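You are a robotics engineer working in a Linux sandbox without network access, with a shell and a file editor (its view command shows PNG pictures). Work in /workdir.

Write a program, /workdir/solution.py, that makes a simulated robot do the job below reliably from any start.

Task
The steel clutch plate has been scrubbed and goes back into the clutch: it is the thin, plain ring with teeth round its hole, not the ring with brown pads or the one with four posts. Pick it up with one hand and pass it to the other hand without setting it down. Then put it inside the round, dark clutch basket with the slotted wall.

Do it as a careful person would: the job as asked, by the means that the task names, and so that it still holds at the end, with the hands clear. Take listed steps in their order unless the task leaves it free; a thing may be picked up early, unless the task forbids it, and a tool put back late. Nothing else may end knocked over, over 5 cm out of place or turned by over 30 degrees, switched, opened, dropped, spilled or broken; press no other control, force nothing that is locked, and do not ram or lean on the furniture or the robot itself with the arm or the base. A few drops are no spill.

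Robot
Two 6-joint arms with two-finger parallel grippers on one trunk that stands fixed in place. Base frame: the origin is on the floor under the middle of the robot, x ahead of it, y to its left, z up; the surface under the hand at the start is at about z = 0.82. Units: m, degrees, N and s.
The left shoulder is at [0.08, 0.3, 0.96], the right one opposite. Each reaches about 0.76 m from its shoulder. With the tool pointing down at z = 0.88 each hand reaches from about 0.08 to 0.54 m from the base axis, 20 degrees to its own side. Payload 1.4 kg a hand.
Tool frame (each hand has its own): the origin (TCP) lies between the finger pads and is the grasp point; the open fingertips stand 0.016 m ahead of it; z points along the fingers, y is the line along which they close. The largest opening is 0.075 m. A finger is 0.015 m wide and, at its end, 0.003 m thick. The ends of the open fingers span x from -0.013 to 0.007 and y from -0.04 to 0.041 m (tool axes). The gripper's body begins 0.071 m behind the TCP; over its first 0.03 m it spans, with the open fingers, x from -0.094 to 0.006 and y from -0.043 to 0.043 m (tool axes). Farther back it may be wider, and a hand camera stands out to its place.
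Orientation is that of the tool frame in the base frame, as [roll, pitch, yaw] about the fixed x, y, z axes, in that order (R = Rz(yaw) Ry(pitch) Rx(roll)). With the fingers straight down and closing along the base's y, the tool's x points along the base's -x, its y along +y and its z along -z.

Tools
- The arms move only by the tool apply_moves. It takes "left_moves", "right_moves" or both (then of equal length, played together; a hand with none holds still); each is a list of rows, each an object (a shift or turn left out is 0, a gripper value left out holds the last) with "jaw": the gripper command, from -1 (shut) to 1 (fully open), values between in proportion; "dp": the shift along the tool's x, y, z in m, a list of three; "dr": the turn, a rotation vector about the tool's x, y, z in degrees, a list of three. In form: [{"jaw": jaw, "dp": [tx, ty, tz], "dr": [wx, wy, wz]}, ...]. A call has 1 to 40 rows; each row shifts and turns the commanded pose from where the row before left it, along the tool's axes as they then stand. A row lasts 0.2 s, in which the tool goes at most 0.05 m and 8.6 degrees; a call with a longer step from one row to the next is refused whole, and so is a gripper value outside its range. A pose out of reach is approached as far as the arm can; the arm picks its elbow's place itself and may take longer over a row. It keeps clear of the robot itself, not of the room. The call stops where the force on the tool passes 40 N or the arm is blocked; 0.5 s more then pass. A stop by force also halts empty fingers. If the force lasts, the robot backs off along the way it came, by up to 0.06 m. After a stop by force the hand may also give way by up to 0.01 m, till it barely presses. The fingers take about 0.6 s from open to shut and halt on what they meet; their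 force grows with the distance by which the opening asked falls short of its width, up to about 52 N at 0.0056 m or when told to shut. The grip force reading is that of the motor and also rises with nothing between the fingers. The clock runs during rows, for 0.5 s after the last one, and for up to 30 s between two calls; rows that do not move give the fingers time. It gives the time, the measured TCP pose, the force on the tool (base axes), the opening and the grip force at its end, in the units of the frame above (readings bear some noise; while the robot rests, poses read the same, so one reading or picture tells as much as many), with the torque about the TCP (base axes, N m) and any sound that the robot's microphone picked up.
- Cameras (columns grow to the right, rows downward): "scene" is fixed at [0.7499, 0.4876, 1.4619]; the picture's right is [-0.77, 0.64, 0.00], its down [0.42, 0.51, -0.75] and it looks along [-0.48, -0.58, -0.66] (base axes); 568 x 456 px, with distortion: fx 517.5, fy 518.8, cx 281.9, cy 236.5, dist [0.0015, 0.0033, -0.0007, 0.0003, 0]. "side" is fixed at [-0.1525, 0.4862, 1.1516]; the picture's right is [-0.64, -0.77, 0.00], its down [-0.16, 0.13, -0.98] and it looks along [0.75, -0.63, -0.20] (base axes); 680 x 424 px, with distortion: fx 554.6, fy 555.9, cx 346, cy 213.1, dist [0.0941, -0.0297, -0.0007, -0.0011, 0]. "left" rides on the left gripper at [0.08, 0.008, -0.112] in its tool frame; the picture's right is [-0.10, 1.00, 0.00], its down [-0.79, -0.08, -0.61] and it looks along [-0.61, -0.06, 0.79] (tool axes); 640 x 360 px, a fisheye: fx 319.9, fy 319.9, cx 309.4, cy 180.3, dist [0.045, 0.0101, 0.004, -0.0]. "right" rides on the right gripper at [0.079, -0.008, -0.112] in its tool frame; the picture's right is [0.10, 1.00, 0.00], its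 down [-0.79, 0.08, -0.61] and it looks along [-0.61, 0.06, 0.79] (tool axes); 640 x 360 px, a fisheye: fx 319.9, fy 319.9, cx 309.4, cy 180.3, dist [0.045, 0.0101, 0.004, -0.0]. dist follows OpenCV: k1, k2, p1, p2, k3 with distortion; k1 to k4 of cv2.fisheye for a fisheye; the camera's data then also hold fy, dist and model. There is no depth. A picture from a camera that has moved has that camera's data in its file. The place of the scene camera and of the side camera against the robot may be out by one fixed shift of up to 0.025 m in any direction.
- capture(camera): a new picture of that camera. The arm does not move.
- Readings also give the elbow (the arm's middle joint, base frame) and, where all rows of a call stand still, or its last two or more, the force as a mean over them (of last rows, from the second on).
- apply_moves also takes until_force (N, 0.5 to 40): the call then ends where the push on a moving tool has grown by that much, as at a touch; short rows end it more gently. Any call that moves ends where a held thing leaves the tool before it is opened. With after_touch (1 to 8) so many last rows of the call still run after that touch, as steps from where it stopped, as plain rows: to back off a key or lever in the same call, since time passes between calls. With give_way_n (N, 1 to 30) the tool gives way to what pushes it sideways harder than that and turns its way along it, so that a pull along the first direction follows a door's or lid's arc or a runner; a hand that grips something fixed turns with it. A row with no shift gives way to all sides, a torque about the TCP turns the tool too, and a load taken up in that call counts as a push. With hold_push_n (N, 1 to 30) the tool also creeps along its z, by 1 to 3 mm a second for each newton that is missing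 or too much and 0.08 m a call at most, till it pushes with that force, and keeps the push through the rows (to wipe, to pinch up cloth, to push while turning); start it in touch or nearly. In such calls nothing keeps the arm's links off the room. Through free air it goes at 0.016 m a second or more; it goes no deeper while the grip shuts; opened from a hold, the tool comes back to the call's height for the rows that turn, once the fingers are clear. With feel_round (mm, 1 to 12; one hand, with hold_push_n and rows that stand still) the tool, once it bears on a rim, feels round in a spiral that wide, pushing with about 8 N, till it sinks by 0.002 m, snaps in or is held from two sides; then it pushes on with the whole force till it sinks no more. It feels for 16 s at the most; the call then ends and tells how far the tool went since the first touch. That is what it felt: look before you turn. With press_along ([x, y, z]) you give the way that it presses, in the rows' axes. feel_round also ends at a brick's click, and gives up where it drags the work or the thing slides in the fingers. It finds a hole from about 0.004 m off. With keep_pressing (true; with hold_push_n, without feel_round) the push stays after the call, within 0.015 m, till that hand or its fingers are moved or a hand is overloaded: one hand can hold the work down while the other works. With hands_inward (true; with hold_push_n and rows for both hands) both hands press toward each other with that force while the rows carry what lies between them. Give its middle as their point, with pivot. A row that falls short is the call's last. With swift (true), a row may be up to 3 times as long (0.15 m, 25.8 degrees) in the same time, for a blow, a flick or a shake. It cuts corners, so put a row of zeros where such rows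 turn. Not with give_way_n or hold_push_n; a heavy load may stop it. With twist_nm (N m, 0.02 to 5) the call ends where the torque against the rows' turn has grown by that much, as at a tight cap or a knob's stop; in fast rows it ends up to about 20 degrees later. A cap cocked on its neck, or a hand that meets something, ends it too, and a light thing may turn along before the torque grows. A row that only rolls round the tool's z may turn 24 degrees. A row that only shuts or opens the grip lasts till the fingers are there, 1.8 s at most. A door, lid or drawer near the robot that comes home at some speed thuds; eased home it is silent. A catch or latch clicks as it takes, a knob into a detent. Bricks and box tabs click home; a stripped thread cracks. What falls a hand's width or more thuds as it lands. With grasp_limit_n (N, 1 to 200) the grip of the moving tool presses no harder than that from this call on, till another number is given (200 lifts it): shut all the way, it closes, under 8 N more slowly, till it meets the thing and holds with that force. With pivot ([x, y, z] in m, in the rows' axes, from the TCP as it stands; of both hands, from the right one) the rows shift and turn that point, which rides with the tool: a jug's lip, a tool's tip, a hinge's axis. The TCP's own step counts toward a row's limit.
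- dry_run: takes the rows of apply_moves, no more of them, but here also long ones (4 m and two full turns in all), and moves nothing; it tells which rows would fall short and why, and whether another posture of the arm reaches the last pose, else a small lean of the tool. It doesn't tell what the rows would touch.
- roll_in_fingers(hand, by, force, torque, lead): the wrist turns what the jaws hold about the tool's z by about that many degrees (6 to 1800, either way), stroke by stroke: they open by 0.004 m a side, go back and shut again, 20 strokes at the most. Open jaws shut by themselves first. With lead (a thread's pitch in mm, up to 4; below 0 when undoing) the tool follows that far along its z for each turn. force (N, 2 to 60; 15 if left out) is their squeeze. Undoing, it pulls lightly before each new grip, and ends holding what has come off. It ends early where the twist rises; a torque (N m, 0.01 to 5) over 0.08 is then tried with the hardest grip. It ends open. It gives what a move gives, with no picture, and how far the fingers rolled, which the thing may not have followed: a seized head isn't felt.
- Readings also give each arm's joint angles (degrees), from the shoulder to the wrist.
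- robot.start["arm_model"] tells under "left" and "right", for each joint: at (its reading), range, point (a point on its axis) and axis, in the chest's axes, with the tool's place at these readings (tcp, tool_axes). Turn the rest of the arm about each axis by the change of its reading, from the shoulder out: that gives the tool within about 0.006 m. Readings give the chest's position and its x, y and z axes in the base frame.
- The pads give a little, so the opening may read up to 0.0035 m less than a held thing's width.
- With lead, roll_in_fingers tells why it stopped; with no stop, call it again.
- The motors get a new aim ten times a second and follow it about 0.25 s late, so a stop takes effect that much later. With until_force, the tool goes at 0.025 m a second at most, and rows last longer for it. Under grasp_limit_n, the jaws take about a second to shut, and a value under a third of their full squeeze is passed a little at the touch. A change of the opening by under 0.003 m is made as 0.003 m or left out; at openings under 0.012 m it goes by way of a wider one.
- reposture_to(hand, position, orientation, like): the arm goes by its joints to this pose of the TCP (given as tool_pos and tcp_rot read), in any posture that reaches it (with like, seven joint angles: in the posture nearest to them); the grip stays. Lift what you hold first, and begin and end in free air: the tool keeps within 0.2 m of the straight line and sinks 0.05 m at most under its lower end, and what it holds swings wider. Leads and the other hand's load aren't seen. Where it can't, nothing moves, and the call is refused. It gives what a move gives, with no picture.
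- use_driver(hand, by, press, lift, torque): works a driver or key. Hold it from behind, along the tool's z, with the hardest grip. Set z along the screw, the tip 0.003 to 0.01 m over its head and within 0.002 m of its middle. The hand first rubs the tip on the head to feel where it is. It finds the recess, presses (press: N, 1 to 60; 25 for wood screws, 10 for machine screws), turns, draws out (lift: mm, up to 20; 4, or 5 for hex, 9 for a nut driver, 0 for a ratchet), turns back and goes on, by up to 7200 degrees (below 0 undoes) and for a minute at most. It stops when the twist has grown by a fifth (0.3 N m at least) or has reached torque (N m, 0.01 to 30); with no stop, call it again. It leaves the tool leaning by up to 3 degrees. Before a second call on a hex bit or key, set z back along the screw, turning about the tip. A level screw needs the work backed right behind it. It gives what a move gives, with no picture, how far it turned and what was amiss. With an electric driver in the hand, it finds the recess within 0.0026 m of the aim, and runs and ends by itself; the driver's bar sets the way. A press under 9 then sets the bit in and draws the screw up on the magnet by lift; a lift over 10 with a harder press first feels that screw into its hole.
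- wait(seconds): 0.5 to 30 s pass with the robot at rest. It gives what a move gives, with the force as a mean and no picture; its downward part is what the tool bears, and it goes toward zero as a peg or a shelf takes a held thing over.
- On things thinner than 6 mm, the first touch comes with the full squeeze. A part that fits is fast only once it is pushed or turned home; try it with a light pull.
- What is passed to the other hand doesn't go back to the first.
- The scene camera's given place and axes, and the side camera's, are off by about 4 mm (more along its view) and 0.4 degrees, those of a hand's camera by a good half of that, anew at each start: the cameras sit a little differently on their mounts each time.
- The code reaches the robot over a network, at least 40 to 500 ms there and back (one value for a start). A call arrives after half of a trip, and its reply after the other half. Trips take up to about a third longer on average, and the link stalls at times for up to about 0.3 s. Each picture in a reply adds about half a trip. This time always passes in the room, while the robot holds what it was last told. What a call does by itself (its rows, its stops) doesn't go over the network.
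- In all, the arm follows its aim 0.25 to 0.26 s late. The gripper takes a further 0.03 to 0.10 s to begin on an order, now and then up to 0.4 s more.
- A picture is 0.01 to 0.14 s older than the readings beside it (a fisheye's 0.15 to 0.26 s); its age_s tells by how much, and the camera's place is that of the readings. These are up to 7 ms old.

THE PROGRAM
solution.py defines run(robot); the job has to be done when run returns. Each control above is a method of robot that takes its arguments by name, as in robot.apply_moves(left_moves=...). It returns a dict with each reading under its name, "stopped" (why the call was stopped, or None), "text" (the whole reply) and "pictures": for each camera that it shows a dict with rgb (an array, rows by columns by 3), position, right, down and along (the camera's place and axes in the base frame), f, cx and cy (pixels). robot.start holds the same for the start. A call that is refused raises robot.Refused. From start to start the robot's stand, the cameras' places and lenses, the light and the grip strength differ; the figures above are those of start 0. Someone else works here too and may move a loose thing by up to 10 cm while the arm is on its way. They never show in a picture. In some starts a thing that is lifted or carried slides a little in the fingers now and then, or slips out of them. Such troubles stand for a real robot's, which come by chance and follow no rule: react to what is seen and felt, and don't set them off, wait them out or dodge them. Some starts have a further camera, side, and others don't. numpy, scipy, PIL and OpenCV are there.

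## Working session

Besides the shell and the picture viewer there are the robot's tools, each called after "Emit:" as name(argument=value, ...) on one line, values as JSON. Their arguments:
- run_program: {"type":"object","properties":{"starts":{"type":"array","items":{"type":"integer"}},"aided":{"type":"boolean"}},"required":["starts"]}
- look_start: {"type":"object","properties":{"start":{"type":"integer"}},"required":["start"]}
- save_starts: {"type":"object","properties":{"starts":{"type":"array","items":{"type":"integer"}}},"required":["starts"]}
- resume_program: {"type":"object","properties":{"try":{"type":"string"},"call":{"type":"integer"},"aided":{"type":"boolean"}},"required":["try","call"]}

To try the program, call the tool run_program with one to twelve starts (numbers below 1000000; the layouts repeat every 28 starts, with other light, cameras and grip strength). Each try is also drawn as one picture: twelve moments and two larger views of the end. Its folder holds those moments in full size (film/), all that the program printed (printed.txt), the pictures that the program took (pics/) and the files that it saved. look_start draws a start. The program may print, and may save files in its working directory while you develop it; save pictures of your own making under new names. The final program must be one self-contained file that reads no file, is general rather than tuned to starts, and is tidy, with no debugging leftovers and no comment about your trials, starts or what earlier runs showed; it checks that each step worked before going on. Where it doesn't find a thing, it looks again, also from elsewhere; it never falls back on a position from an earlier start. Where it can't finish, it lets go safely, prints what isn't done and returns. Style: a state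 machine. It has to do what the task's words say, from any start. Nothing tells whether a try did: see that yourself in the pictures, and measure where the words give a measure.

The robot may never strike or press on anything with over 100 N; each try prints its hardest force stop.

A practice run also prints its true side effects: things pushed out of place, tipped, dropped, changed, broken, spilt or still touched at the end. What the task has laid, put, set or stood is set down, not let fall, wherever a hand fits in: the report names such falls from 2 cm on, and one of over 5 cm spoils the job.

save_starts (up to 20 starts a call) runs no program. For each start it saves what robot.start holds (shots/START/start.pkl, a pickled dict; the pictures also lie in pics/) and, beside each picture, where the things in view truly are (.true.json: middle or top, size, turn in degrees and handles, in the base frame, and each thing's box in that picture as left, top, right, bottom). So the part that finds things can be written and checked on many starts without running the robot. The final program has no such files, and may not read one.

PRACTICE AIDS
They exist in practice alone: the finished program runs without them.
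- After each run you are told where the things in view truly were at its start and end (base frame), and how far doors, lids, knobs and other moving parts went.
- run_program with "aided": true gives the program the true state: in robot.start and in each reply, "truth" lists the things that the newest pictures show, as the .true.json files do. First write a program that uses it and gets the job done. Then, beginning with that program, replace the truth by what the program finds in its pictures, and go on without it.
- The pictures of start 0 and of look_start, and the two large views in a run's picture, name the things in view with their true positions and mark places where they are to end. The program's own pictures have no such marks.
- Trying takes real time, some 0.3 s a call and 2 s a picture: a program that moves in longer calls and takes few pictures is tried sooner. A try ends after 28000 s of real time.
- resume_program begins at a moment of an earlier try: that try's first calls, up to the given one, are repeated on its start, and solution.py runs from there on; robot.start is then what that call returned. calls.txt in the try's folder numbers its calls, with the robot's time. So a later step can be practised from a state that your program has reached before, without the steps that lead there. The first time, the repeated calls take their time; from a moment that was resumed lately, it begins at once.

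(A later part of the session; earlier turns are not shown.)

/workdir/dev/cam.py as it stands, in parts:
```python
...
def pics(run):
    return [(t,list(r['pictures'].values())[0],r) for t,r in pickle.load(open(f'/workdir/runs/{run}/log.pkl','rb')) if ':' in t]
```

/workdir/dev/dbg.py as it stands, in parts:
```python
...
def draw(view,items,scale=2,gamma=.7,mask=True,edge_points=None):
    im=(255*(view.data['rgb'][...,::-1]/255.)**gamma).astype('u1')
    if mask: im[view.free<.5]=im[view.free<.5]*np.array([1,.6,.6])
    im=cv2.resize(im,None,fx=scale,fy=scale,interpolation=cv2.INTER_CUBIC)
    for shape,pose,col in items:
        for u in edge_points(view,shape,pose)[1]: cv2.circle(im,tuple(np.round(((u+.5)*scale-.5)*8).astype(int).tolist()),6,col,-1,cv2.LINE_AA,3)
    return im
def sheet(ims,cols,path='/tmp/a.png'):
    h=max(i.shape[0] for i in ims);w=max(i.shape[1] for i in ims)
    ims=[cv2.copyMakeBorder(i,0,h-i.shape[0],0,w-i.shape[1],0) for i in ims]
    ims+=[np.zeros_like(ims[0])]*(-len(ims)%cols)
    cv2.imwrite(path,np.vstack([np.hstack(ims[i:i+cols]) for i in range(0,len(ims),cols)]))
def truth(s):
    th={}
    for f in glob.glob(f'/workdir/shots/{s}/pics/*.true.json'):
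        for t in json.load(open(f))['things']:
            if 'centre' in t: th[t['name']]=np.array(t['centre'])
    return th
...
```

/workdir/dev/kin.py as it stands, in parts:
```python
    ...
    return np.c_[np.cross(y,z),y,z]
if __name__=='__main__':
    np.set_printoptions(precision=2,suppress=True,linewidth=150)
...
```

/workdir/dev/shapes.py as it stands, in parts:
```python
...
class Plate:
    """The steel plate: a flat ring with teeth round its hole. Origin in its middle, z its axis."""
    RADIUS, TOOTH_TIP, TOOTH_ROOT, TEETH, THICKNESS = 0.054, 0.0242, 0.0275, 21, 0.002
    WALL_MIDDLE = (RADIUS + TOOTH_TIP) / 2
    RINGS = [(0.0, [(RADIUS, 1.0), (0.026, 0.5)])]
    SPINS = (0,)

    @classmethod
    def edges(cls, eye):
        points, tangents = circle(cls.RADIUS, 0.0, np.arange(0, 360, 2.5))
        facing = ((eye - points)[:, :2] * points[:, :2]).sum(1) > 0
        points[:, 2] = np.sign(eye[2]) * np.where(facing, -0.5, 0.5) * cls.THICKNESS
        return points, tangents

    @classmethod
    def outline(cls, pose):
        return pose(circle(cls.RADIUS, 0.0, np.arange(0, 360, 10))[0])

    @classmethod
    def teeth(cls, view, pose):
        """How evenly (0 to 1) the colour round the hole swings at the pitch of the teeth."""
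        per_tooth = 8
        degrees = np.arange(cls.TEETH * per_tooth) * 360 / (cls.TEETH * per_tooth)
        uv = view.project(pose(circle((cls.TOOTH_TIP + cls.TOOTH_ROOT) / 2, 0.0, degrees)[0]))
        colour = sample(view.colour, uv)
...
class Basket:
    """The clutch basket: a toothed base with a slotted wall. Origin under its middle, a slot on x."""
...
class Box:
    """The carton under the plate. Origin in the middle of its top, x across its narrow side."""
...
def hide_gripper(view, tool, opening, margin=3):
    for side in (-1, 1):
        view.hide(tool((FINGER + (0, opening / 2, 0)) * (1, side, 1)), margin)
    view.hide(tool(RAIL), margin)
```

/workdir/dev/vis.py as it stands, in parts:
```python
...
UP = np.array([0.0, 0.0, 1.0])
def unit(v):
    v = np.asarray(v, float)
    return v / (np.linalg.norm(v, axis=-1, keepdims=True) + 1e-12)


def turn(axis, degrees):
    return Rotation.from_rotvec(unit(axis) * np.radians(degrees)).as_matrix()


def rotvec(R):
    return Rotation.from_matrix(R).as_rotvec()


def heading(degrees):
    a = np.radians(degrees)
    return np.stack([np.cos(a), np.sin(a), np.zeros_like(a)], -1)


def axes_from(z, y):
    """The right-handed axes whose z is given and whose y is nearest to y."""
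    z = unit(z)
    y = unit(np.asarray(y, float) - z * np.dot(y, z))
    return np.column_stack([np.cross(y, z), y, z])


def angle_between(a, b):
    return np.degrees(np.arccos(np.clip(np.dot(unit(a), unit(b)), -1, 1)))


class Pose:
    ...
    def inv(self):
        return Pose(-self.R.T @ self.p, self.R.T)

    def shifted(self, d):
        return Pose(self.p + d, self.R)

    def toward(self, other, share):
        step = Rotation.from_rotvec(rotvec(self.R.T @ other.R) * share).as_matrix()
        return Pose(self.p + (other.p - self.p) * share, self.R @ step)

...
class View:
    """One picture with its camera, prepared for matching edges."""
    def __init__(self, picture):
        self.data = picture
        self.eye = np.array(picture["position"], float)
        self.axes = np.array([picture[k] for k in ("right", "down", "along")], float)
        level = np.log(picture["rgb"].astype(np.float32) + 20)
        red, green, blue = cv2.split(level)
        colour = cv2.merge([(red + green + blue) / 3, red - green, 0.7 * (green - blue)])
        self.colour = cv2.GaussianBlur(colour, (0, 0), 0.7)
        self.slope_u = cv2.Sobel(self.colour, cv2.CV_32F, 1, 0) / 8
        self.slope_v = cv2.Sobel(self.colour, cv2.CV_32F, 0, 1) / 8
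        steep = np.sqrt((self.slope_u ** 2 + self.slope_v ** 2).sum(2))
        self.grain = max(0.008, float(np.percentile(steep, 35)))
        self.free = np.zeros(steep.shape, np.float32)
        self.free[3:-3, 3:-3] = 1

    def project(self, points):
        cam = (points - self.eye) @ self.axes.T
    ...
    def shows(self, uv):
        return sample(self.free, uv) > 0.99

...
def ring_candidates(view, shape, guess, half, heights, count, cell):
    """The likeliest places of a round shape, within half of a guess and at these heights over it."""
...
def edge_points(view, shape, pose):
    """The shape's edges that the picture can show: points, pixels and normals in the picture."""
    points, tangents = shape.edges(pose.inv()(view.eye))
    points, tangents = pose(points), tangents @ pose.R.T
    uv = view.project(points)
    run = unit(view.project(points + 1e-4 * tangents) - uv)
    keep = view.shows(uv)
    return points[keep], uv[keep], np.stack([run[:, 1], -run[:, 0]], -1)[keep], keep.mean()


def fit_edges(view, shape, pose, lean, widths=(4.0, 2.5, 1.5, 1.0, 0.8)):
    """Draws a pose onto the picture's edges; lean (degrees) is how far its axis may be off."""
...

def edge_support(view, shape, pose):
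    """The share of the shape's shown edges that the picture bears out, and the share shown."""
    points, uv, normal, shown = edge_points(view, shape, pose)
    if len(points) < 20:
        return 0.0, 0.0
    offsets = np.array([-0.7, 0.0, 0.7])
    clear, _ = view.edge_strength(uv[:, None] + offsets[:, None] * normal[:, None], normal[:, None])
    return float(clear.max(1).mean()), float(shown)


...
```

```bash
cd /workdir/dev; python3 - <<'E'
s=open('vis.py').read()
s=s.replace('''        self.free[3:-3, 3:-3] = 1
''','''        self.free[3:-3, 3:-3] = 1
        self.screen = None
''')
s=s.replace('''    keep = view.shows(uv)
    return points[keep]''','''    keep = view.shows(uv)
    if view.screen is not None and shape is not Plate:
        keep &= ~Plate.covers(view.screen, points, view.eye)
    return points[keep]''')
open('vis.py','w').write(s)
s=open('shapes.py').read()
s=s.replace('''    @classmethod
    def teeth(''','''    @classmethod
    def covers(cls, pose, points, eye):
        """Which of the points the plate at this pose hides from the eye."""
        points, eye = pose.inv()(points), pose.inv()(eye)
        share = points[:, 2] / (points[:, 2] - eye[2] + 1e-12)
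        radius = np.linalg.norm((points + share[:, None] * (eye - points))[:, :2], axis=1)
        return (share > 0) & (radius < cls.RADIUS + 0.0015) & (radius > cls.TOOTH_TIP - 0.0015)

    @classmethod
    def teeth(''')
s+='''

# ---------------------------------------------------------------- finding them

def find_plate(view, guess, half, heights, lean, count=4, cell=0.002, bare_hole=True):
    """The plate's pose near a guess, or None."""
    best, best_merit = None, 0.0
    for start in [guess] + ring_candidates(view, Plate, guess, half, heights, count, cell):
        pose = fit_edges(view, Plate, start, lean)
        support, shown = edge_support(view, Plate, pose)
        teeth = Plate.teeth(view, pose)
        clutter = Plate.clutter(view, pose) if bare_hole else 0.0
        merit = support + teeth - clutter
        if shown > 0.4 and support > 0.45 and merit > max(0.65, best_merit):
            best, best_merit = pose, merit
    return best


def find_basket(view, guess, half, heights, lean, count=3):
    """The basket's pose near a guess, or None."""
    starts = [guess]
    for start in ring_candidates(view, Basket, guess, half, heights, count, 0.002):
        starts += [start @ Pose(R=turn(UP, spin)) for spin in Basket.SPINS]
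    return best_fit(view, Basket, starts, lean, 0.55, 0.5)


def find_box(view, plate, lean):
    """The pose of the carton under the plate, or None."""
    view.screen = plate
    top = plate.shifted(-plate.z * Plate.THICKNESS / 2)
    starts = [top @ Pose(R=turn(UP, spin)) @ Pose((across, along, 0))
              for spin in range(0, 180, 5) for across in (-0.01, 0, 0.01) for along in (-0.015, 0, 0.015)]
    starts.sort(key=lambda pose: -edge_support(view, Box, pose, 4.0)[0])
    return best_fit(view, Box, starts[:8], lean, 0.55, 0.3)


def best_fit(view, shape, starts, lean, least_support, least_shown):
    best = None
    for start in starts:
        pose = fit_edges(view, shape, start, lean)
        support, shown = edge_support(view, shape, pose)
        if support > least_support and shown > least_shown:
            best, least_support = pose, support
    return best


def around(pose, spread):
    """A pose and its neighbours at this distance."""
    return [pose] + [pose.shifted(side * spread * axis) for axis in np.eye(3) for side in (-1, 1)]
'''
open('shapes.py','w').write(s)
s=open('vis.py').read()
s=s.replace('def edge_support(view, shape, pose):','def edge_support(view, shape, pose, slack=0.7):').replace('offsets = np.array([-0.7, 0.0, 0.7])','offsets = np.arange(-slack, slack + 0.1, 0.7)')
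open('vis.py','w').write(s)
E
cat > rig.py <<'E'
from shapes import *


# ---------------------------------------------------------------- the robot

TABLE = 0.82
CLUTTER_TOP = TABLE + 0.065
FULL_OPENING = 0.075
FINGER_AHEAD = 0.016
GRIPPER_HULL = np.array([(0.0, y, FINGER_AHEAD) for y in (-0.04, 0.04)]
                        + [(x, y, z) for x in (-0.09, -0.04, 0.006) for y in (-0.06, 0.0, 0.06) for z in (-0.06, -0.10)]
                        + [(-0.044 + x, y, z) for x, y in ((0.05, 0), (-0.05, 0), (0, 0.05), (0, -0.05))
                           for z in (-0.15, -0.22)]
                        + [(0.095, y, -0.112) for y in (-0.025, 0.025)])


class Setback(Exception):
    """A step did not work; the state machine decides how to go on."""


class PlateLost(Setback):
    """The plate has left the fingers."""


class Arm:
    """One arm's kinematics, and what is known of its command and its errors."""
    PLAY = np.array([0.25, 0.6, 0.45, 0.35, 0.25, 0.3])

    def __init__(self, name, start):
        self.name = name
        model = start["arm_model"][name]
        self.moving = [i for i, axis in enumerate(model["axis"]) if np.any(axis)]
        chest = Pose(start["chest position"], np.array(start["chest axes"]).T)
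        self.rest = np.array(model["at"])[self.moving]
        self.low, self.high = np.array(model["range"])[self.moving].T
        self.axes = unit(np.array(model["axis"])[self.moving] @ chest.R.T)
        self.points = chest(np.array(model["point"])[self.moving])
        self.rest_tool = chest @ Pose(model["tcp"], np.array(model["tool_axes"]).T)
        self.shoulder = self.points[0]
        self.skew = np.eye(3)
        self.held = None
        self.update(start)
        self.forget_command()

    def update(self, reply):
        self.read = Pose(reply[self.name + "_tool_pos"],
                         Rotation.from_euler("xyz", reply[self.name + "_tcp_rot"], degrees=True).as_matrix())
        self.opening = reply[self.name + "_width"]
        self.force = np.array(reply[self.name + "_contact_force"])
        self.joints, _ = self.solve(self.tool, np.array(reply[self.name + "_joint angles"])[self.moving])

    def forget_command(self):
        self.command = self.joints.copy()
        self.sense = np.zeros(6)

    @property
    def tool(self):
        """The tool's pose, put right for the skew that the hand's camera has shown."""
        return Pose(self.read.p, self.skew @ self.read.R)

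    def forward(self, joints):
        """The tool's pose as it would be read at these joint angles, and its Jacobian."""
        turns = Rotation.from_rotvec(self.axes * np.radians(joints - self.rest)[:, None]).as_matrix()
        link, points, axes = Pose(), [], []
        for point, axis, R in zip(self.points, self.axes, turns):
            points.append(link(point))
            axes.append(link.R @ axis)
            link = link @ Pose(point - R @ point, R)
        tool, axes = link @ self.rest_tool, np.array(axes)
        return tool, np.vstack([np.cross(axes, tool.p - np.array(points)).T, 0.2 * axes.T])

    def pose_at(self, joints):
        tool, _ = self.forward(joints)
        return Pose(tool.p, self.skew @ tool.R)

    def solve(self, pose, seed):
        """The joint angles for a pose, and how many degrees they keep from their ends."""
        joints = np.array(seed, float)
        for _ in range(40):
            tool, J = self.forward(joints)
            miss = np.r_[pose.p - tool.p, 0.2 * rotvec(self.skew.T @ pose.R @ tool.R.T)]
            if np.linalg.norm(miss) < 2e-5:
                return joints, min((joints - self.low).min(), (self.high - joints).min(), joints[2] - 22)
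            step = np.degrees(np.linalg.solve(J.T @ J + 1e-6 * np.eye(6), J.T @ miss))
            joints += step * min(1.0, 20 / np.abs(step).max())
        return joints, -90.0

    def posture(self, pose):
        """Like solve, from a handful of usual postures."""
        seeds = [np.array([10, 30, elbow, wrist, swing, roll])
                 for elbow, wrist, swing in ((80, 50, 90), (130, -55, 40)) for roll in (0, -80, 80)]
        best = self.solve(pose, self.joints)
        for seed in seeds:
            if best[1] < 0:
                best = max(best, self.solve(pose, seed), key=lambda solved: solved[1])
        return best

    def line(self, joints, goal, pace):
        """Joint angles along the straight way to a pose, or None where it leaves the arm's reach."""
        first = self.pose_at(joints)
        path = []
        for share in eased(*first.gap(goal), pace):
            joints, margin = self.solve(first.toward(goal, share), joints)
            if margin < 0.3:
                return None
            path.append(joints)
        return path

    def swing(self, joints, goal_joints, pace):
        """Joint angles along the way on which all joints turn evenly."""
        marks = [self.pose_at(joints + (goal_joints - joints) * share) for share in np.linspace(0, 1, 7)]
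        length, degrees = 6 * np.max([a.gap(b) for a, b in zip(marks, marks[1:])], axis=0)
        return [joints + (goal_joints - joints) * share for share in eased(length, degrees, pace)]

    def rows(self, path):
        """Rows for a path, each joint led by the play that friction leaves in it."""
        lead = np.clip(self.command - self.joints, -self.PLAY - 1.5, self.PLAY + 1.5)
        last, before = self.joints.copy(), self.forward(self.command)[0]
        rows = []
        for joints in path:
            going = np.abs(joints - last) > 0.04
            sense = np.where(going, np.sign(joints - last), self.sense)
            lead += (sense - self.sense) * self.PLAY
            last, self.sense = np.where(going, joints, last), sense
            self.command = np.clip(joints + lead, self.low + 0.2, self.high - 0.2)
            after = self.forward(self.command)[0]
            step = before.inv() @ after
            parts = int(max(np.divide(Pose().gap(step), (0.048, 8.4)))) + 1
            for k in range(parts):
                part = Pose().toward(step, k / parts).inv() @ Pose().toward(step, (k + 1) / parts)
                rows.append({"dp": part.p.tolist(), "dr": np.degrees(rotvec(part.R)).tolist()})
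            before = after
        return rows

    def hull(self, tool):
        if self.held is None:
            return tool(GRIPPER_HULL)
        return np.vstack([tool(GRIPPER_HULL), Plate.outline(tool @ self.held)])


def eased(length, degrees, pace):
    """Shares of a way, one a row, that start and end gently; pace is in m a row."""
    count = int(1.5 * max(length / pace, degrees / (200 * pace))) + 1
    t = np.arange(1, count + 1) / count
    return t * t * (3 - 2 * t)


class Rig:
    """Both arms and the cameras."""
    BRISK, STEADY, GENTLE = 0.035, 0.022, 0.008

    def __init__(self, robot):
        self.robot = robot
        self.left, self.right = Arm("left", robot.start), Arm("right", robot.start)
        self.box = None

    def play(self, arm, rows, **options):
        for first in range(0, len(rows), 40):
            try:
                reply = self.robot.apply_moves(**{arm.name + "_moves": rows[first:first + 40]}, **options)
            except self.robot.Refused as refusal:
                arm.forget_command()
                raise Setback(f"the {arm.name} arm refused a move: {refusal}")
            self.left.update(reply)
            self.right.update(reply)
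            if reply["stopped"] or "out of reach" in reply["text"]:
                arm.forget_command()
                raise Setback(f"the {arm.name} arm stopped short: {reply['stopped'] or 'out of reach'}")

    def set_opening(self, arm, opening, rows=1):
        self.play(arm, [{"jaw": 2 * opening / FULL_OPENING - 1}] * rows)

    def go_straight(self, arm, goal, pace=STEADY):
        path = arm.line(arm.joints, goal, pace)
        if path is None:
            raise Setback(f"the {arm.name} arm cannot reach its next pose")
        self.play(arm, arm.rows(path))

    def go_exactly(self, arm, goal, pace=GENTLE, within=0.001):
        for _ in range(4):
            self.go_straight(arm, goal, pace)
            distance, degrees = arm.tool.gap(goal)
            if distance < within and degrees < 1.0:
                break

    def headroom(self, arm, tool):
        """How far the gripper and its load stay above what stands on the table."""
        points = arm.hull(tool)
        tops = np.full(len(points), CLUTTER_TOP)
        if self.box is None:
            tops[:] = TABLE + 0.13
        else:
            near = (np.abs(self.box.inv()(points)[:, :2]) < np.array([Plate.RADIUS, Box.HALF[1]]) + 0.035).all(1)
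            tops[near] = max(CLUTTER_TOP, self.box.p[2] + 0.015)
        return (points[:, 2] - tops).min()

    def travel(self, arm, goal):
        """Goes to a pose over the things on the table, rising first and sinking last as needed."""
        pace = self.BRISK if arm.held is None else self.STEADY
        best = None
        lifts = (0.0, 0.03, 0.06, 0.09, 0.13)
        for rise, fall in sorted(((a, b) for a in lifts for b in lifts), key=sum):
            over_start, over_goal = arm.tool.shifted(UP * rise), goal.shifted(UP * fall)
            if best and min(self.headroom(arm, over_start), self.headroom(arm, over_goal)) <= best[0]:
                continue
            up = arm.line(arm.joints, over_start, pace) if rise else [arm.joints]
            joints, margin = arm.posture(over_goal)
            down = (arm.line(joints, goal, pace) if fall else []) if margin > 0.3 else None
            if up is None or down is None:
                continue
            across = arm.swing(up[-1], joints, pace)
            room = min(self.headroom(arm, arm.pose_at(q)) for q in [up[-1]] + across)
            if best is None or room > best[0]:
                best = (room, up + across + down)
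            if room >= 0:
                break
        if best is None or best[0] < -0.02:
            raise Setback(f"the {arm.name} arm has no free way to its next pose")
        self.play(arm, arm.rows(best[1]))

    def picture(self, camera):
        return self.robot.capture(camera=camera)["pictures"][camera]

    def hand_view(self, arm):
        """A new picture from a hand, with both grippers left out of it."""
        self.play(arm, [{"dp": [0, 0, 0]}])
        picture = dict(self.picture(arm.name))
        picture["position"] = arm.read.p + arm.skew @ (picture["position"] - arm.read.p)
        for key in ("right", "down", "along"):
            picture[key] = arm.skew @ picture[key]
        view = View(picture)
        hide_gripper(view, arm.tool, arm.opening)
        return view

    def level(self, arm, pose):
        """Learns the hand's skew from a thing that stands level; gives the thing's pose put right."""
        fix = Rotation.from_rotvec(np.cross(pose.z, UP)).as_matrix()
        if np.degrees(np.linalg.norm(rotvec(fix @ arm.skew))) > 11:
            return pose
        arm.skew = fix @ arm.skew
        return Pose(arm.read.p + fix @ (pose.p - arm.read.p), fix @ pose.R)
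E
cat > job.py <<'E'
from rig import *


# ---------------------------------------------------------------- poses of the job

def tipped(bearing, degrees):
    """Straight up, tipped toward a bearing."""
    return UP * np.cos(np.radians(degrees)) + heading(bearing) * np.sin(np.radians(degrees))


def bearing_of(v):
    return np.degrees(np.arctan2(v[1], v[0]))


def viewpoint(arm, point, distance=0.13, aside=0.0):
    """A tool pose from which the hand's camera sees a point clear of the fingers."""
    bearing = bearing_of(point - arm.shoulder)
    for pitch in (10, 18, 26, 34, 42, 50):
        R = axes_from(-tipped(bearing + 180, pitch), heading(bearing + 90))
        pose = Pose(point - R @ (0.08 - 0.37 * (distance + 0.112), aside, distance), R)
        if arm.posture(pose)[1] > 5:
            return pose
    raise Setback(f"the {arm.name} hand cannot look at {np.round(point, 2)}")


def wall_grip(plate, outward, depth):
    """The tool pose with one finger in the hole and one outside, the tips this far through."""
    R = axes_from(-plate.z, -outward)
    return Pose(plate.p - R @ (0.0, Plate.WALL_MIDDLE, FINGER_AHEAD - depth), R)


def in_hand(arm, plate):
    """The plate's pose in the tool's frame, for a grip on its wall."""
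    local = arm.tool.inv() @ plate
    return Pose(local.p, axes_from(local.z, local.p))


def in_basket(basket, bearing, tilt, height, gap):
    """The plate tilted in the basket: its held side at a bearing, its low edge over the floor by
    height and off the wall by gap."""
    R = axes_from(tipped(bearing + 180, tilt), -heading(bearing))
    low_edge = basket.p - heading(bearing) * (Basket.INNER - gap) + UP * (Basket.FLOOR + height)
    return Pose(low_edge - R[:, 1] * Plate.RADIUS + R[:, 2] * Plate.THICKNESS / 2, R)


def pinch_grips(plate, box):
    """Tool poses that take the plate's overhang by its faces, the most level first."""
    for pitch in (0, 2, 4, 6, 8, 11):
        for skew in (0, -15, 15, -30, 30, -40, 40, -46, -52):
            for side in (box.x, -box.x):
                R = axes_from(tipped(bearing_of(-side) + skew, 90 + pitch), -UP)
                beyond = max(0.0, np.dot(box.p - plate.p, side))
                tip = plate.p + side * (0.032 + beyond) + UP * (0.001 + 0.06 * np.sin(np.radians(pitch)))
                yield Pose(tip - R[:, 2] * FINGER_AHEAD, R)


# ---------------------------------------------------------------- the job

class Job:
    """The state machine: each state is a method that returns the next one."""

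    def __init__(self, robot):
        self.rig = Rig(robot)
        self.giver, self.taker = self.rig.left, self.rig.right

    def find(self):
        rig = self.rig
        view = View(rig.picture("scene"))
        self.plate = find_plate(view, Pose((0.55, 0.05, TABLE)), (0.3, 0.5), np.arange(-0.02, 0.16, 0.025), 0.4, 8)
        self.basket = find_basket(view, Pose((0.5, 0.0, TABLE)), (0.25, 0.45), (-0.02, 0, 0.02), 0.4)
        self.plate = self.plate or Pose((0.54, 0.22, 0.931))
        self.basket = self.basket or Pose((0.5, -0.13, TABLE))
        arm = self.giver
        rig.travel(arm, viewpoint(arm, self.plate.p))
        view = rig.hand_view(arm)
        plate = find_plate(view, self.plate, (0.1, 0.1), (-0.04, -0.02, 0, 0.02, 0.04), 6)
        box = find_box(view, plate, 2)
        on_box = box.inv() @ plate
        rig.box = rig.level(arm, box)
        self.plate = rig.box @ on_box
        arm = self.taker
        rig.travel(arm, viewpoint(arm, self.basket.p + UP * 0.02))
        basket = find_basket(rig.hand_view(arm), self.basket, (0.1, 0.1), (-0.02, 0, 0.02), 6)
        self.basket = rig.level(arm, basket)
        return self.pinch

    def plan_pinch(self):
        arm = self.giver
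        for grip in pinch_grips(self.plate, self.rig.box):
            joints, margin = arm.solve(grip, (-10, 35, 135, -75, 40, 90))
            if margin > 2 and arm.solve(grip.shifted(UP * 0.012 - grip.z * 0.035), joints)[1] > 2:
                return grip
        raise Setback("the plate's overhang is out of reach")

    def follow_box(self):
        rig, arm = self.rig, self.giver
        view = rig.hand_view(arm)
        view.screen = self.plate
        on_box = rig.box.inv() @ self.plate
        box = best_fit(view, Box, around(rig.box, 0.008), 5, 0.5, 0.25)
        if box is None:
            raise Setback("the carton is not where it was")
        plate = best_fit(view, Plate, [box @ on_box], 0.3, 0.4, 0.3)
        if plate is None:
            raise Setback("the plate is not where it was")
        on_box = box.inv() @ plate
        rig.box = rig.level(arm, box)
        self.plate = rig.box @ on_box

    def pinch(self):
        rig, arm = self.rig, self.giver
        grip = self.plan_pinch()
        rig.travel(arm, grip.shifted(UP * 0.085 - grip.z * 0.05))
        self.follow_box()
        grip = self.plan_pinch()
        rig.go_straight(arm, grip.shifted(UP * 0.03 - grip.z * 0.05))
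        self.follow_box()
        grip = self.plan_pinch()
        rig.go_straight(arm, grip.shifted(UP * 0.012 - grip.z * 0.035), rig.GENTLE)
        rig.go_exactly(arm, grip)
        rig.hand_view(arm)
        rig.set_opening(arm, 0.0, 4)
        local = arm.tool.inv()(self.plate.p)
        arm.held = Pose(local * (1, 0, 1), axes_from((0, -1, 0), (0, 0, 1)))
        rig.go_straight(arm, arm.tool.shifted(UP * 0.05), rig.GENTLE)
        rig.hand_view(arm)
        return self.offer

    def offer(self):
        rig, arm = self.rig, self.giver
        normal = tipped(-135, 30)
        plate = Pose((0.42, 0.02, 0.97), axes_from(normal, heading(-60)))
        rig.travel(arm, plate @ arm.held.inv())
        self.plate = arm.tool @ arm.held
        self.outward = heading(-70)
        return self.take

    def take(self):
        rig, arm = self.rig, self.taker
        depth = 0.011
        rig.set_opening(arm, 0.054)
        rig.travel(arm, wall_grip(self.plate, self.outward, depth).shifted(self.plate.z * 0.075))
        self.plate = find_plate(rig.hand_view(arm), self.plate, (0.04, 0.04), (-0.03, -0.015, 0, 0.015, 0.03), 10, bare_hole=False)
        for standoff in (0.03, 0.0, 0.0):
            rig.go_exactly(arm, wall_grip(self.plate, self.outward, depth).shifted(self.plate.z * standoff))
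            self.plate = best_fit(rig.hand_view(arm), Plate, around(self.plate, 0.004), 4, 0.45, 0.35)
        rig.set_opening(arm, 0.0, 4)
        self.plate = best_fit(rig.hand_view(arm), Plate, around(self.plate, 0.004), 4, 0.45, 0.35)
        arm.held = in_hand(arm, self.plate)
        giver = self.giver
        rig.set_opening(giver, 0.03, 2)
        giver.held = None
        rig.go_straight(giver, giver.tool.shifted(-giver.tool.z * 0.06))
        self.check_held()
        rig.travel(giver, viewpoint(giver, np.array([0.45, 0.25, 0.93])))
        return self.aim

    def check_held(self):
        arm = self.taker
        view = self.rig.hand_view(arm)
        plate = best_fit(view, Plate, around(arm.tool @ arm.held, 0.003), 4, 0.45, 0.35)
        if plate is None:
            raise PlateLost("the plate is not in the hand")
        arm.held = in_hand(arm, plate)
        view.screen = plate
        return view

    def aim(self):
        rig, arm = self.rig, self.taker
        rig.travel(arm, viewpoint(arm, self.basket.p + UP * 0.02, 0.11, -0.09))
        view = self.check_held()
        self.basket = rig.level(arm, find_basket(view, self.basket, (0.1, 0.1), (-0.02, 0, 0.02), 5))
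        return self.lower

    def lower(self):
        rig, arm = self.rig, self.taker
        bearing = (bearing_of(self.basket.x) + 22.5) % 45 - 22.5
        rig.travel(arm, in_basket(self.basket, bearing, 22, 0.065, 0.006) @ arm.held.inv())
        for tilt, height, gap in ((22, 0.045, 0.006), (22, 0.022, 0.005), (18, 0.008, 0.002), (14, 0.0, 0.0015)):
            view = self.check_held()
            basket = best_fit(view, Basket, around(self.basket, 0.004), 2, 0.45, 0.15)
            if basket is not None:
                self.basket = rig.level(arm, basket)
            rig.go_exactly(arm, in_basket(self.basket, bearing, tilt, height, gap) @ arm.held.inv())
        best_fit(self.check_held(), Basket, around(self.basket, 0.004), 2, 0.45, 0.15)
        rig.set_opening(arm, arm.opening + 0.007, 3)
        arm.held = None
        rig.hand_view(arm)
        rig.go_straight(arm, arm.tool.shifted(-arm.tool.z * 0.06), rig.GENTLE)
        rig.travel(arm, viewpoint(arm, self.basket.p + UP * 0.02, 0.1))
        rig.hand_view(arm)
        return None

    def run(self):
        state = self.find
        while state:
            state = state()


def run(robot):
    Job(robot).run()
E
cat > devhook.py <<'E'


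# ================= DEV HOOKS
import pickle, time, traceback
np.set_printoptions(precision=4, suppress=True, linewidth=170)
LOG = {'views': [], 'moves': [], 'fits': []}
def _wrap(name):
    f = globals()[name]
    def g(view, *a, **k):
        r = f(view, *a, **k)
        shape = {'find_plate': Plate, 'find_box': Box}.get(name) or a[0]
        i = getattr(view, 'idx', -1)
        LOG['fits'].append((i, name, shape.__name__, None if r is None else (r.p, r.R), None if view.screen is None else (view.screen.p, view.screen.R),
                            [(x.p, x.R) if isinstance(x, Pose) else [(y.p, y.R) for y in x] if isinstance(x, list) else getattr(x, '__name__', x) for x in a], k))
        if r is None: print(f'  v{i} {shape.__name__} NONE')
        else:
            arm = getattr(view, 'arm', None); ex = ''
            if shape is Plate: ex = f'teeth {Plate.teeth(view, r):.2f} clut {Plate.clutter(view, r):.2f}'
            if shape is Plate and arm is not None:
                l = arm.tool.inv() @ r; ex += f' intool {(l.p*1000).round(1)} n {l.z.round(2)}'
            if shape is Basket and view.screen is not None:
                l = r.inv() @ view.screen; ex = f'plate-in-basket {((view.screen.p-r.p)*1000).round(1)} tilt {angle_between(l.z, UP):.1f}'
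            print(f'  v{i} {shape.__name__} {(r.p*1000).round(1)} lean {angle_between(r.z, UP):.1f} sup {np.round(edge_support(view, shape, r), 2)} {ex}')
        return r
    globals()[name] = g
for _n in ('find_plate', 'best_fit'): _wrap(_n)
_vinit = View.__init__
def _vi(self, picture):
    _vinit(self, picture); self.idx = len(LOG['views']); LOG['views'].append({'pic': picture})
View.__init__ = _vi
_hv = Rig.hand_view
def _hv2(self, arm, *a, **k):
    v = _hv(self, arm, *a, **k); v.arm = arm
    LOG['views'][v.idx].update(hand=arm.name, tool=(arm.tool.p, arm.tool.R), opening=arm.opening, skew=arm.skew, joints=arm.joints, free=v.free > .5)
    return v
Rig.hand_view = _hv2
class _Spy:
    def __init__(s, r): s.r = r; s.n = 0; s.start = r.start; s.Refused = r.Refused
    def capture(s, **k): s.n += 1; return s.r.capture(**k)
    def wait(s, **k): s.n += 1; return s.r.wait(**k)
    def apply_moves(s, **k):
        s.n += 1; r = s.r.apply_moves(**k); s.last = r
        if r['stopped'] or 'out of reach' in r['text']: print('  STOP', r['stopped'], [l for l in r['text'].split('\n') if 'reach' in l])
        extra = [l for l in r['text'].split('\n') if not l.startswith(('left_', 'right_', 'time_s', 'chest', 'left joints', 'right joints'))]
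        if extra: print('  TEXT', extra)
        return r
_play = Rig.play
def _play2(self, arm, rows, **o):
    q0, s0 = arm.joints.copy(), arm.sense.copy()
    try: return _play(self, arm, rows, **o)
    finally:
        r = getattr(self.robot, 'last', None)
        if r is not None and not (len(rows) == 1 and rows[0] == {'dp': [0, 0, 0]}):
            LOG['moves'].append((arm.name, q0, arm.joints.copy(), arm.command.copy(), arm.sense.copy(), r['time_s']))
            g = getattr(arm, 'goal', None); e = '' if g is None or 'jaw' in rows[0] else f'err {((arm.tool.p-g.p)*1000).round(1)} {arm.tool.gap(g)[1]:.1f}'
            tr = ''
            print(f"#{self.robot.n} t{r['time_s']} {arm.name[0]} n{len(rows)} {(arm.tool.p*1000).round(0)} {e} F{arm.force.round(0)} w{arm.opening} g{r[arm.name+'_finger_force']}" + (' JAW' if 'jaw' in rows[0] else ''))
Rig.play = _play2
for _n in ('go_straight', 'travel'):
    def _mk(f):
        def g(self, arm, goal, *a, **k):
            arm.goal = goal; return f(self, arm, goal, *a, **k)
        return g
    setattr(Rig, _n, _mk(getattr(Rig, _n)))
import functools
for _n, _f in list(vars(Job).items()):
    if callable(_f) and _n in STATES:
        def _mk2(f, n):
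            @functools.wraps(f)
            def g(self, *a, **k):
                print('==', n); return f(self, *a, **k)
            return g
        setattr(Job, _n, _mk2(_f, _n))
_run = run
def run(robot):
    import sys, io
    real = sys.stdout; buf = io.StringIO(); sys.stdout = buf
    try: _run(_Spy(robot))
    except Exception: traceback.print_exc(file=buf)
    finally:
        sys.stdout = real; open('trace.txt', 'w').write(buf.getvalue()); pickle.dump(LOG, open('log.pkl', 'wb'))
        L = buf.getvalue().split('\n')
        print(' '.join(l[3:] if l.startswith('==') else '[' + l.strip()[:150] + ']' for l in L if l and not l.startswith(('#', '  v'))))
E
cat > build.py <<'E'
import sys,re
parts=[open(f'/workdir/dev/{n}.py').read() for n in ('vis','shapes','rig','job')]
s=parts[0].rstrip()+'\n'
for p in parts[1:]: s+='\n\n'+re.sub(r'^from \w+ import \*\n+','',p).rstrip()+'\n'
if 'final' not in sys.argv:
    job=parts[3]; st=set(re.findall(r'return self\.(\w+)\s*$',job,re.M))|set(re.findall(r'state = self\.(\w+)\s*$',job,re.M))|set(re.findall(r'return self\.(\w+) if',job))|set(re.findall(r' else self\.(\w+)\s*$',job,re.M))
    s+=f'\nSTATES={sorted(st)}\n'+open('/workdir/dev/devhook.py').read()
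    for x in sys.argv[1:]: s+='\n'+open(x).read()
open('/workdir/solution.py','w').write(s)
E
cat > show.py <<'E'
import sys,glob
sys.path.insert(0,'/workdir')
from dbg import *
import importlib.util,subprocess,re
src=''.join(re.sub(r'^from \w+ import \*\n+','',open(f'/workdir/dev/{n}.py').read())+'\n' for n in ('vis','shapes','rig','job'))
exec(src)
def load(run):
    return pickle.load(open(glob.glob(f'/workdir/runs/{int(run):03d}_*')[0]+'/log.pkl','rb'))
def getview(L,i):
    d=L['views'][i];v=View(d['pic'])
    if 'hand' in d: hide_gripper(v,Pose(*d['tool']),d['opening'])
    return v
def show(L,ids,cols=3,scale=1):
    ims=[]
    for i in ids:
        v=getview(L,i);items=[]
        for f in L['fits']:
            if f[0]==i:
                if f[4] is not None: v.screen=Pose(*f[4])
                if f[3] is not None: items.append((globals()[f[2]],Pose(*f[3]),{'Plate':(0,255,0),'Box':(255,255,0),'Basket':(0,255,255)}[f[2]]))
        im=draw(v,items,scale=scale,edge_points=edge_points,mask=False);cv2.putText(im,str(i),(5,25),0,.8,(0,0,255),2);ims.append(im)
    sheet(ims,cols)
if __name__=='__main__':
    L=load(sys.argv[1]);ids=[int(x) for x in sys.argv[2].split(',')] if len(sys.argv)>2 and sys.argv[2]!='all' else [i for i,d in enumerate(L['views']) if 'hand' in d]
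    show(L,ids,int(sys.argv[3]) if len(sys.argv)>3 else 3,float(sys.argv[4]) if len(sys.argv)>4 else 1)
E
python3 build.py; cd ..; python3 -c "import solution; print(solution.STATES)"
```

```text
['aim', 'find', 'lower', 'offer', 'pinch', 'take']
```

Emit:
run_program(starts=[0])

```text
start 0: the program ran to its end; ended at 108 s after 90 calls; force stops 0; side effects: none; picture: runs/005_start0/film.png
truly, at the start (base frame, m): steel clutch plate middle [0.52, 0.2, 0.931], turned 0.0 degrees; clutch basket top [0.48, -0.15, 0.825], turned 0.0 degrees; brake cable box middle [0.52, 0.2, 0.875], turned 90.0 degrees; clutch basket middle [0.48, -0.15, 0.84], turned 0.0 degrees; friction disc middle [0.578, 0.341, 0.828], turned 26.0 degrees; friction disc middle [0.578, 0.343, 0.825], turned 13.0 degrees; friction disc middle [0.578, 0.345, 0.822], turned 0.0 degrees; wash tray middle [0.618, -0.255, 0.847], turned 90.0 degrees; green nylon brush middle [0.598, -0.082, 0.83], turned 0.0 degrees; sprocket cover middle [0.611, -0.543, 0.834], turned 88.0 degrees; yellow wire brush middle [0.593, -0.039, 0.83], turned -8.0 degrees; red rag middle [0.628, 0.57, 0.823], its own corners [[0.532, 0.436, 0.821], [0.75, 0.47, 0.821], [0.721, 0.704, 0.821], [0.498, 0.673, 0.821]], 99% lying open; clutch hub middle [0.718, 0.07, 0.837], turned 0.0 degrees
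truly, at the end (base frame, m): steel clutch plate middle [0.486, -0.147, 0.826], turned 50.0 degrees; clutch basket top [0.487, -0.147, 0.825], turned -3.0 degrees; clutch basket middle [0.487, -0.147, 0.84], turned -3.0 degrees; green nylon brush middle [0.601, -0.081, 0.83], turned -1.0 degrees; wash tray middle [0.62, -0.256, 0.847], turned 89.0 degrees; yellow wire brush middle [0.593, -0.039, 0.83], turned -8.0 degrees; brake cable box middle [0.523, 0.2, 0.875], turned 87.0 degrees; friction disc middle [0.578, 0.341, 0.828], turned 26.0 degrees; friction disc middle [0.578, 0.343, 0.825], turned 13.0 degrees; friction disc middle [0.578, 0.345, 0.822], turned 0.0 degrees; oil dish middle [0.778, -0.07, 0.838], turned 0.0 degrees; clutch hub middle [0.718, 0.07, 0.837], turned 0.0 degrees; purple-label oil bottle middle [0.878, -0.19, 0.919], turned -90.0 degrees; red cap middle [0.878, -0.19, 1.01], turned -90.0 degrees; sprocket cover middle [0.611, -0.543, 0.834], turned 88.0 degrees; clutch spring middle [0.861, 0.003, 0.835], turned 0.0 degrees
find pinch offer take aim lower
```

```bash
cd /workdir; cut -c1-170 runs/005_start0/trace.txt; python3 dev/show.py 5 1,3,4,5,6,7,8,9,11,12,13,14,15,16,17,18,19,20 3
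```

```text
== find
  v0 Plate [499.9 200.  928.7] lean 0.1 sup [0.76 1.  ] teeth 0.47 clut 0.00
  v0 Basket [ 458.  -152.1  820. ] lean 0.1 sup [0.71 1.  ] 
#2 t3.8 l n10 [ 450.  209. 1049.] err [-2.1 -2.1 -0.8] 0.4 F[-8.  2. -5.] w0.075 g0.1
  v1 Plate [531.8 187.1 935.1] lean 3.2 sup [0.89 1.  ] teeth 0.70 clut 0.02 intool [-46.2  -3.3 134. ] n [-0.26 -0.03 -0.97]
  v1 Box [532.4 187.1 933.3] lean 4.0 sup [0.91 0.75] 
#5 t7.3 r n9 [ 426. -163.  966.] err [-1.5  0.2 -0.6] 0.5 F[ 2. -1.  1.] w0.075 g0.0
  v2 Basket [ 472.2 -156.8  809.4] lean 4.9 sup [0.76 0.99] 
== pinch
#8 t15.5 l n32 [ 449.  240. 1022.] err [1.2 3.  1.5] 0.8 F[ 4.  1. -2.] w0.075 g0.0
  v3 Box [517.6 203.4 937.6] lean 2.9 sup [0.79 0.8 ] 
  v3 Plate [519.4 201.  938. ] lean 3.0 sup [0.81 0.67] teeth 0.19 clut 0.08 intool [-24.7  81.1  79.6] n [ 0.04 -1.   -0.01]
#11 t17.9 l n4 [436. 246. 971.] err [-1.  -0.8 -1.3] 0.2 F[ 1. -0.  3.] w0.075 g0.0
  v4 Box [515.3 200.5 935.2] lean 0.4 sup [0.86 0.65] 
  v4 Plate [517.5 198.6 935.9] lean 1.3 sup [0.79 1.  ] teeth 0.17 clut 0.77 intool [-27.2  31.9  91.1] n [ 0.   -1.   -0.01]
#14 t20.6 l n6 [454. 239. 949.] err [ 1.3 -0.1 -0.1] 0.3 F[-1.  0.  4.] w0.075 g0.0
#15 t22.6 l n7 [472. 211. 938.] err [-1.5 -0.2  0.5] 0.4 F[-4. -0.  3.] w0.075 g0.0
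#16 t23.4 l n1 [474. 211. 937.] err [ 0.1 -0.7  0.1] 0.1 F[-3. -0.  2.] w0.075 g0.0
#19 t25.9 l n4 [476. 211. 935.]  F[-1.  0.  2.] w0.0014 g52.2 JAW
#20 t28.5 l n10 [474. 211. 982.] err [-1.7  0.2 -2.9] 1.2 F[-0. -1. -4.] w0.0014 g52.3
== offer
#23 t34.2 l n21 [381.  39. 960.] err [-0.4  0.7 -1.2] 0.9 F[-1. -1.  4.] w0.0014 g52.5
== take
#24 t35.1 r n1 [ 426. -162.  965.]  F[1. 0. 1.] w0.054 g0.0 JAW
#25 t37.3 r n8 [ 413.  -43. 1033.] err [ 4.3 -0.6  2.6] 0.7 F[-1. -2. -3.] w0.054 g0.0
  v7 Plate [426.5  17.3 947.5] lean 29.2 sup [0.77 0.89] teeth 0.20 clut 0.38 intool [ 10.7  31.4 100.1] n [-0.01  0.01 -1.  ]
#28 t41.4 r n13 [427. -29. 970.] err [-4.1  0.  -1.3] 0.6 F[ 0. -1.  1.] w0.054 g0.0
#29 t42.2 r n1 [432. -30. 970.] err [ 1.7 -1.2 -1.6] 0.3 F[-8. -4. -4.] w0.054 g0.0
#30 t43.0 r n1 [430. -28. 972.] err [-1.   1.1  1.3] 0.1 F[-1. -1. -3.] w0.054 g0.0
#31 t43.8 r n1 [432. -30. 971.] err [ 1.  -0.2 -0.1] 0.3 F[3. 2. 0.] w0.054 g0.1
  v8 Plate [427.5  16.1 945.3] lean 31.9 sup [0.77 0.88] teeth 0.53 clut 0.16 intool [ 1.4 37.8 36.5] n [ 0.04 -0.03 -1.  ]
#34 t46.6 r n7 [443. -21. 941.] err [-0.  -0.7 -1. ] 0.4 F[-1.  2.  2.] w0.054 g0.0
#35 t47.4 r n1 [442. -18. 940.] err [-0.8  1.6 -2.3] 0.3 F[ 1. -1. -1.] w0.054 g0.0
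#36 t48.1 r n1 [443. -21. 944.] err [ 0.4 -1.   2.6] 0.3 F[ 3.  2. -0.] w0.054 g0.0
#37 t48.9 r n1 [443. -18. 944.] err [-0.   2.   1.9] 0.6 F[-4. -3. -0.] w0.054 g0.1
  v9 Plate [426.8  17.9 943.4] lean 30.3 sup [0.77 0.85] teeth 0.61 clut 0.08 intool [ 1.8 38.8  7.4] n [-0.04 -0.01 -1.  ]
#40 t50.9 r n3 [442. -20. 938.] err [ 0.1 -2.1 -0.8] 0.4 F[-6. -3. -1.] w0.054 g0.2
#41 t51.7 r n1 [444. -16. 942.] err [1.8 2.2 3.2] 0.6 F[7. 5. 2.] w0.054 g0.0
#42 t52.5 r n1 [440. -22. 937.] err [-2.5 -3.6 -2.7] 0.9 F[-1.  1. -0.] w0.054 g0.0
#43 t53.2 r n1 [443. -16. 940.] err [0.7 2.3 0.4] 0.2 F[-9. -7. -3.] w0.054 g0.0
  v10 Plate [427.1  18.7 943.9] lean 30.3 sup [0.78 0.84] teeth 0.60 clut 0.04 intool [ 1.1 38.1  4.3] n [-0.01 -0.   -1.  ]
#46 t55.7 r n4 [442. -14. 940.]  F[-1. -1.  1.] w0.0378 g52.3 JAW
  v11 Plate [427.5  17.9 943.6] lean 30.4 sup [0.76 0.76] teeth 0.62 clut 0.09 intool [ 1.  34.7  4.8] n [-0.    0.01 -1.  ]
#49 t57.7 l n2 [381.  38. 962.]  F[ 1. -1.  2.] w0.0304 g0.0 JAW
#50 t59.3 l n5 [349.  89. 974.] err [1.  0.6 5.2] 1.4 F[ 5. -2. -4.] w0.0304 g0.1
  v12 Plate [428.2  17.5 943.3] lean 30.4 sup [0.93 0.74] teeth 0.72 clut 0.14 intool [ 0.6 35.2  4.6] n [-0.    0.01 -1.  ]
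#53 t65.4 l n23 [ 417.  254. 1056.] err [-1.  -0.5 -0.3] 0.6 F[-9.  1. -6.] w0.0304 g0.0
== aim
#54 t67.7 r n9 [436. -78. 941.] err [ 0.3 -2.6 -1.3] 0.4 F[-5. -3.  2.] w0.0377 g51.2
  v13 Plate [425.  -44.6 935.5] lean 11.1 sup [0.94 0.75] teeth 0.56 clut 0.01 intool [ 0.3 35.1  5.1] n [ 0.02  0.   -1.  ]
  v13 Basket [ 487.4 -160.2  816.5] lean 0.5 sup [0.7  0.98] plate-in-basket [-62.4 115.6 119. ] tilt 11.1
== lower
#57 t74.7 r n26 [ 515. -158.  920.] err [-1.6  1.7 -4.7] 0.7 F[ 2.  3. -0.] w0.0375 g50.4
  v14 Plate [ 482.9 -157.4  902.3] lean 21.7 sup [0.96 0.77] teeth 0.69 clut 0.39 intool [ 0.5 36.7  5.2] n [ 0.02  0.01 -1.  ]
  v14 Basket [ 484.  -156.   809.3] lean 0.4 sup [0.72 0.38] plate-in-basket [-1.2 -1.5 93. ] tilt 21.3
#60 t77.0 r n4 [ 514. -156.  901.] err [ 0.1 -0.6  1.5] 0.5 F[2. 2. 1.] w0.0331 g51.7
#61 t77.8 r n1 [ 514. -155.  900.] err [-0.9  0.5  0.7] 0.3 F[-7. -6.  1.] w0.0331 g51.4
#62 t78.7 r n1 [ 517. -157.  900.] err [ 2.2 -0.9  0.7] 0.4 F[ 7.  3. -1.] w0.0331 g52.1
#63 t79.4 r n1 [ 509. -157.  896.] err [-4.9 -1.  -3.9] 1.1 F[-8. -5.  0.] w0.0331 g51.5
  v15 Plate [ 474.8 -151.9  876.5] lean 22.0 sup [0.96 0.76] teeth 0.66 clut 0.30 intool [-4.4 38.9  5.7] n [ 0.03  0.03 -1.  ]
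  v15 Basket [ 482.3 -153.6  808.9] lean 0.2 sup [0.77 0.41] plate-in-basket [-7.5  1.7 67.7] tilt 22.2
#66 t82.4 r n7 [ 519. -152.  879.] err [3.6 1.4 2.8] 1.0 F[-0.  0.  1.] w0.0331 g51.6
#67 t83.2 r n1 [ 513. -157.  875.] err [-2.6 -3.1 -1.7] 1.0 F[-1. -1.  1.] w0.0331 g51.8
#68 t83.9 r n1 [ 516. -152.  875.] err [ 1.3  1.8 -1.2] 0.5 F[-2. -2. -1.] w0.0331 g52.1
#69 t84.8 r n1 [ 516. -155.  879.] err [ 0.3 -1.2  2.3] 0.4 F[6. 4. 1.] w0.0331 g52.2
  v16 Plate [ 481.3 -154.6  859.4] lean 22.0 sup [0.94 0.75] teeth 0.83 clut 0.37 intool [-4.5 38.8  5.9] n [ 0.03  0.02 -1.  ]
  v16 Basket [ 482.9 -155.5  808.8] lean 0.4 sup [0.77 0.53] plate-in-basket [-1.7  0.9 50.6] tilt 21.8
#72 t87.4 r n5 [ 516. -154.  863.] err [1.7 1.  6.2] 1.1 F[-5. -1.  1.] w0.033 g51.4
#73 t88.3 r n2 [ 516. -154.  863.] err [1.6 1.1 6.3] 0.5 F[-6. -2.  2.] w0.033 g51.4
#74 t89.3 r n2 [ 517. -154.  863.] err [2.  0.9 5.8] 0.8 F[-6. -1.  4.] w0.033 g51.5
#75 t90.2 r n2 [ 516. -154.  862.] err [1.8 1.  5.5] 0.8 F[1. 2. 8.] w0.033 g51.4
  v17 Plate [ 481.  -154.   845.1] lean 18.9 sup [0.9  0.76] teeth 0.78 clut 0.30 intool [-4.6 38.8  5.9] n [ 0.02  0.02 -1.  ]
  v17 Basket [ 482.3 -155.3  809.4] lean 0.3 sup [0.82 0.61] plate-in-basket [-1.3  1.4 35.6] tilt 18.7
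#78 t92.8 r n5 [ 519. -154.  863.] err [ 3.5  1.6 20. ] 2.1 F[-9.  0. 11.] w0.033 g50.9
#79 t94.2 r n4 [ 519. -154.  863.] err [ 3.5  1.3 19.5] 2.3 F[-7.  3. 14.] w0.033 g50.9
#80 t95.5 r n4 [ 520. -155.  863.] err [ 3.8  1.1 19.6] 2.2 F[-7.  1. 13.] w0.033 g51.0
#81 t96.9 r n4 [ 520. -155.  863.] err [ 4.   1.1 19.8] 2.2 F[-4.  4. 13.] w0.033 g51.6
  v18 Plate [ 483.4 -154.2  847.2] lean 16.1 sup [0.91 0.76] teeth 0.77 clut 0.27 intool [-4.4 39.   6. ] n [ 0.03  0.02 -1.  ]
  v18 Basket [ 484.2 -155.2  809.5] lean 0.4 sup [0.83 0.58] plate-in-basket [-0.8  0.9 37.7] tilt 16.4
#84 t99.1 r n3 [ 521. -155.  862.]  F[-8.  0. 13.] w0.0398 g0.0 JAW
#87 t102.9 r n12 [ 506. -160.  899.] err [  0.4  -6.3 -20.8] 2.3 F[ 2. -1. -2.] w0.04 g0.0
#88 t107.3 r n19 [ 467. -159.  928.] err [-0.1  1.4 -0.5] 0.7 F[-4. -1. -0.] w0.04 g0.0
```

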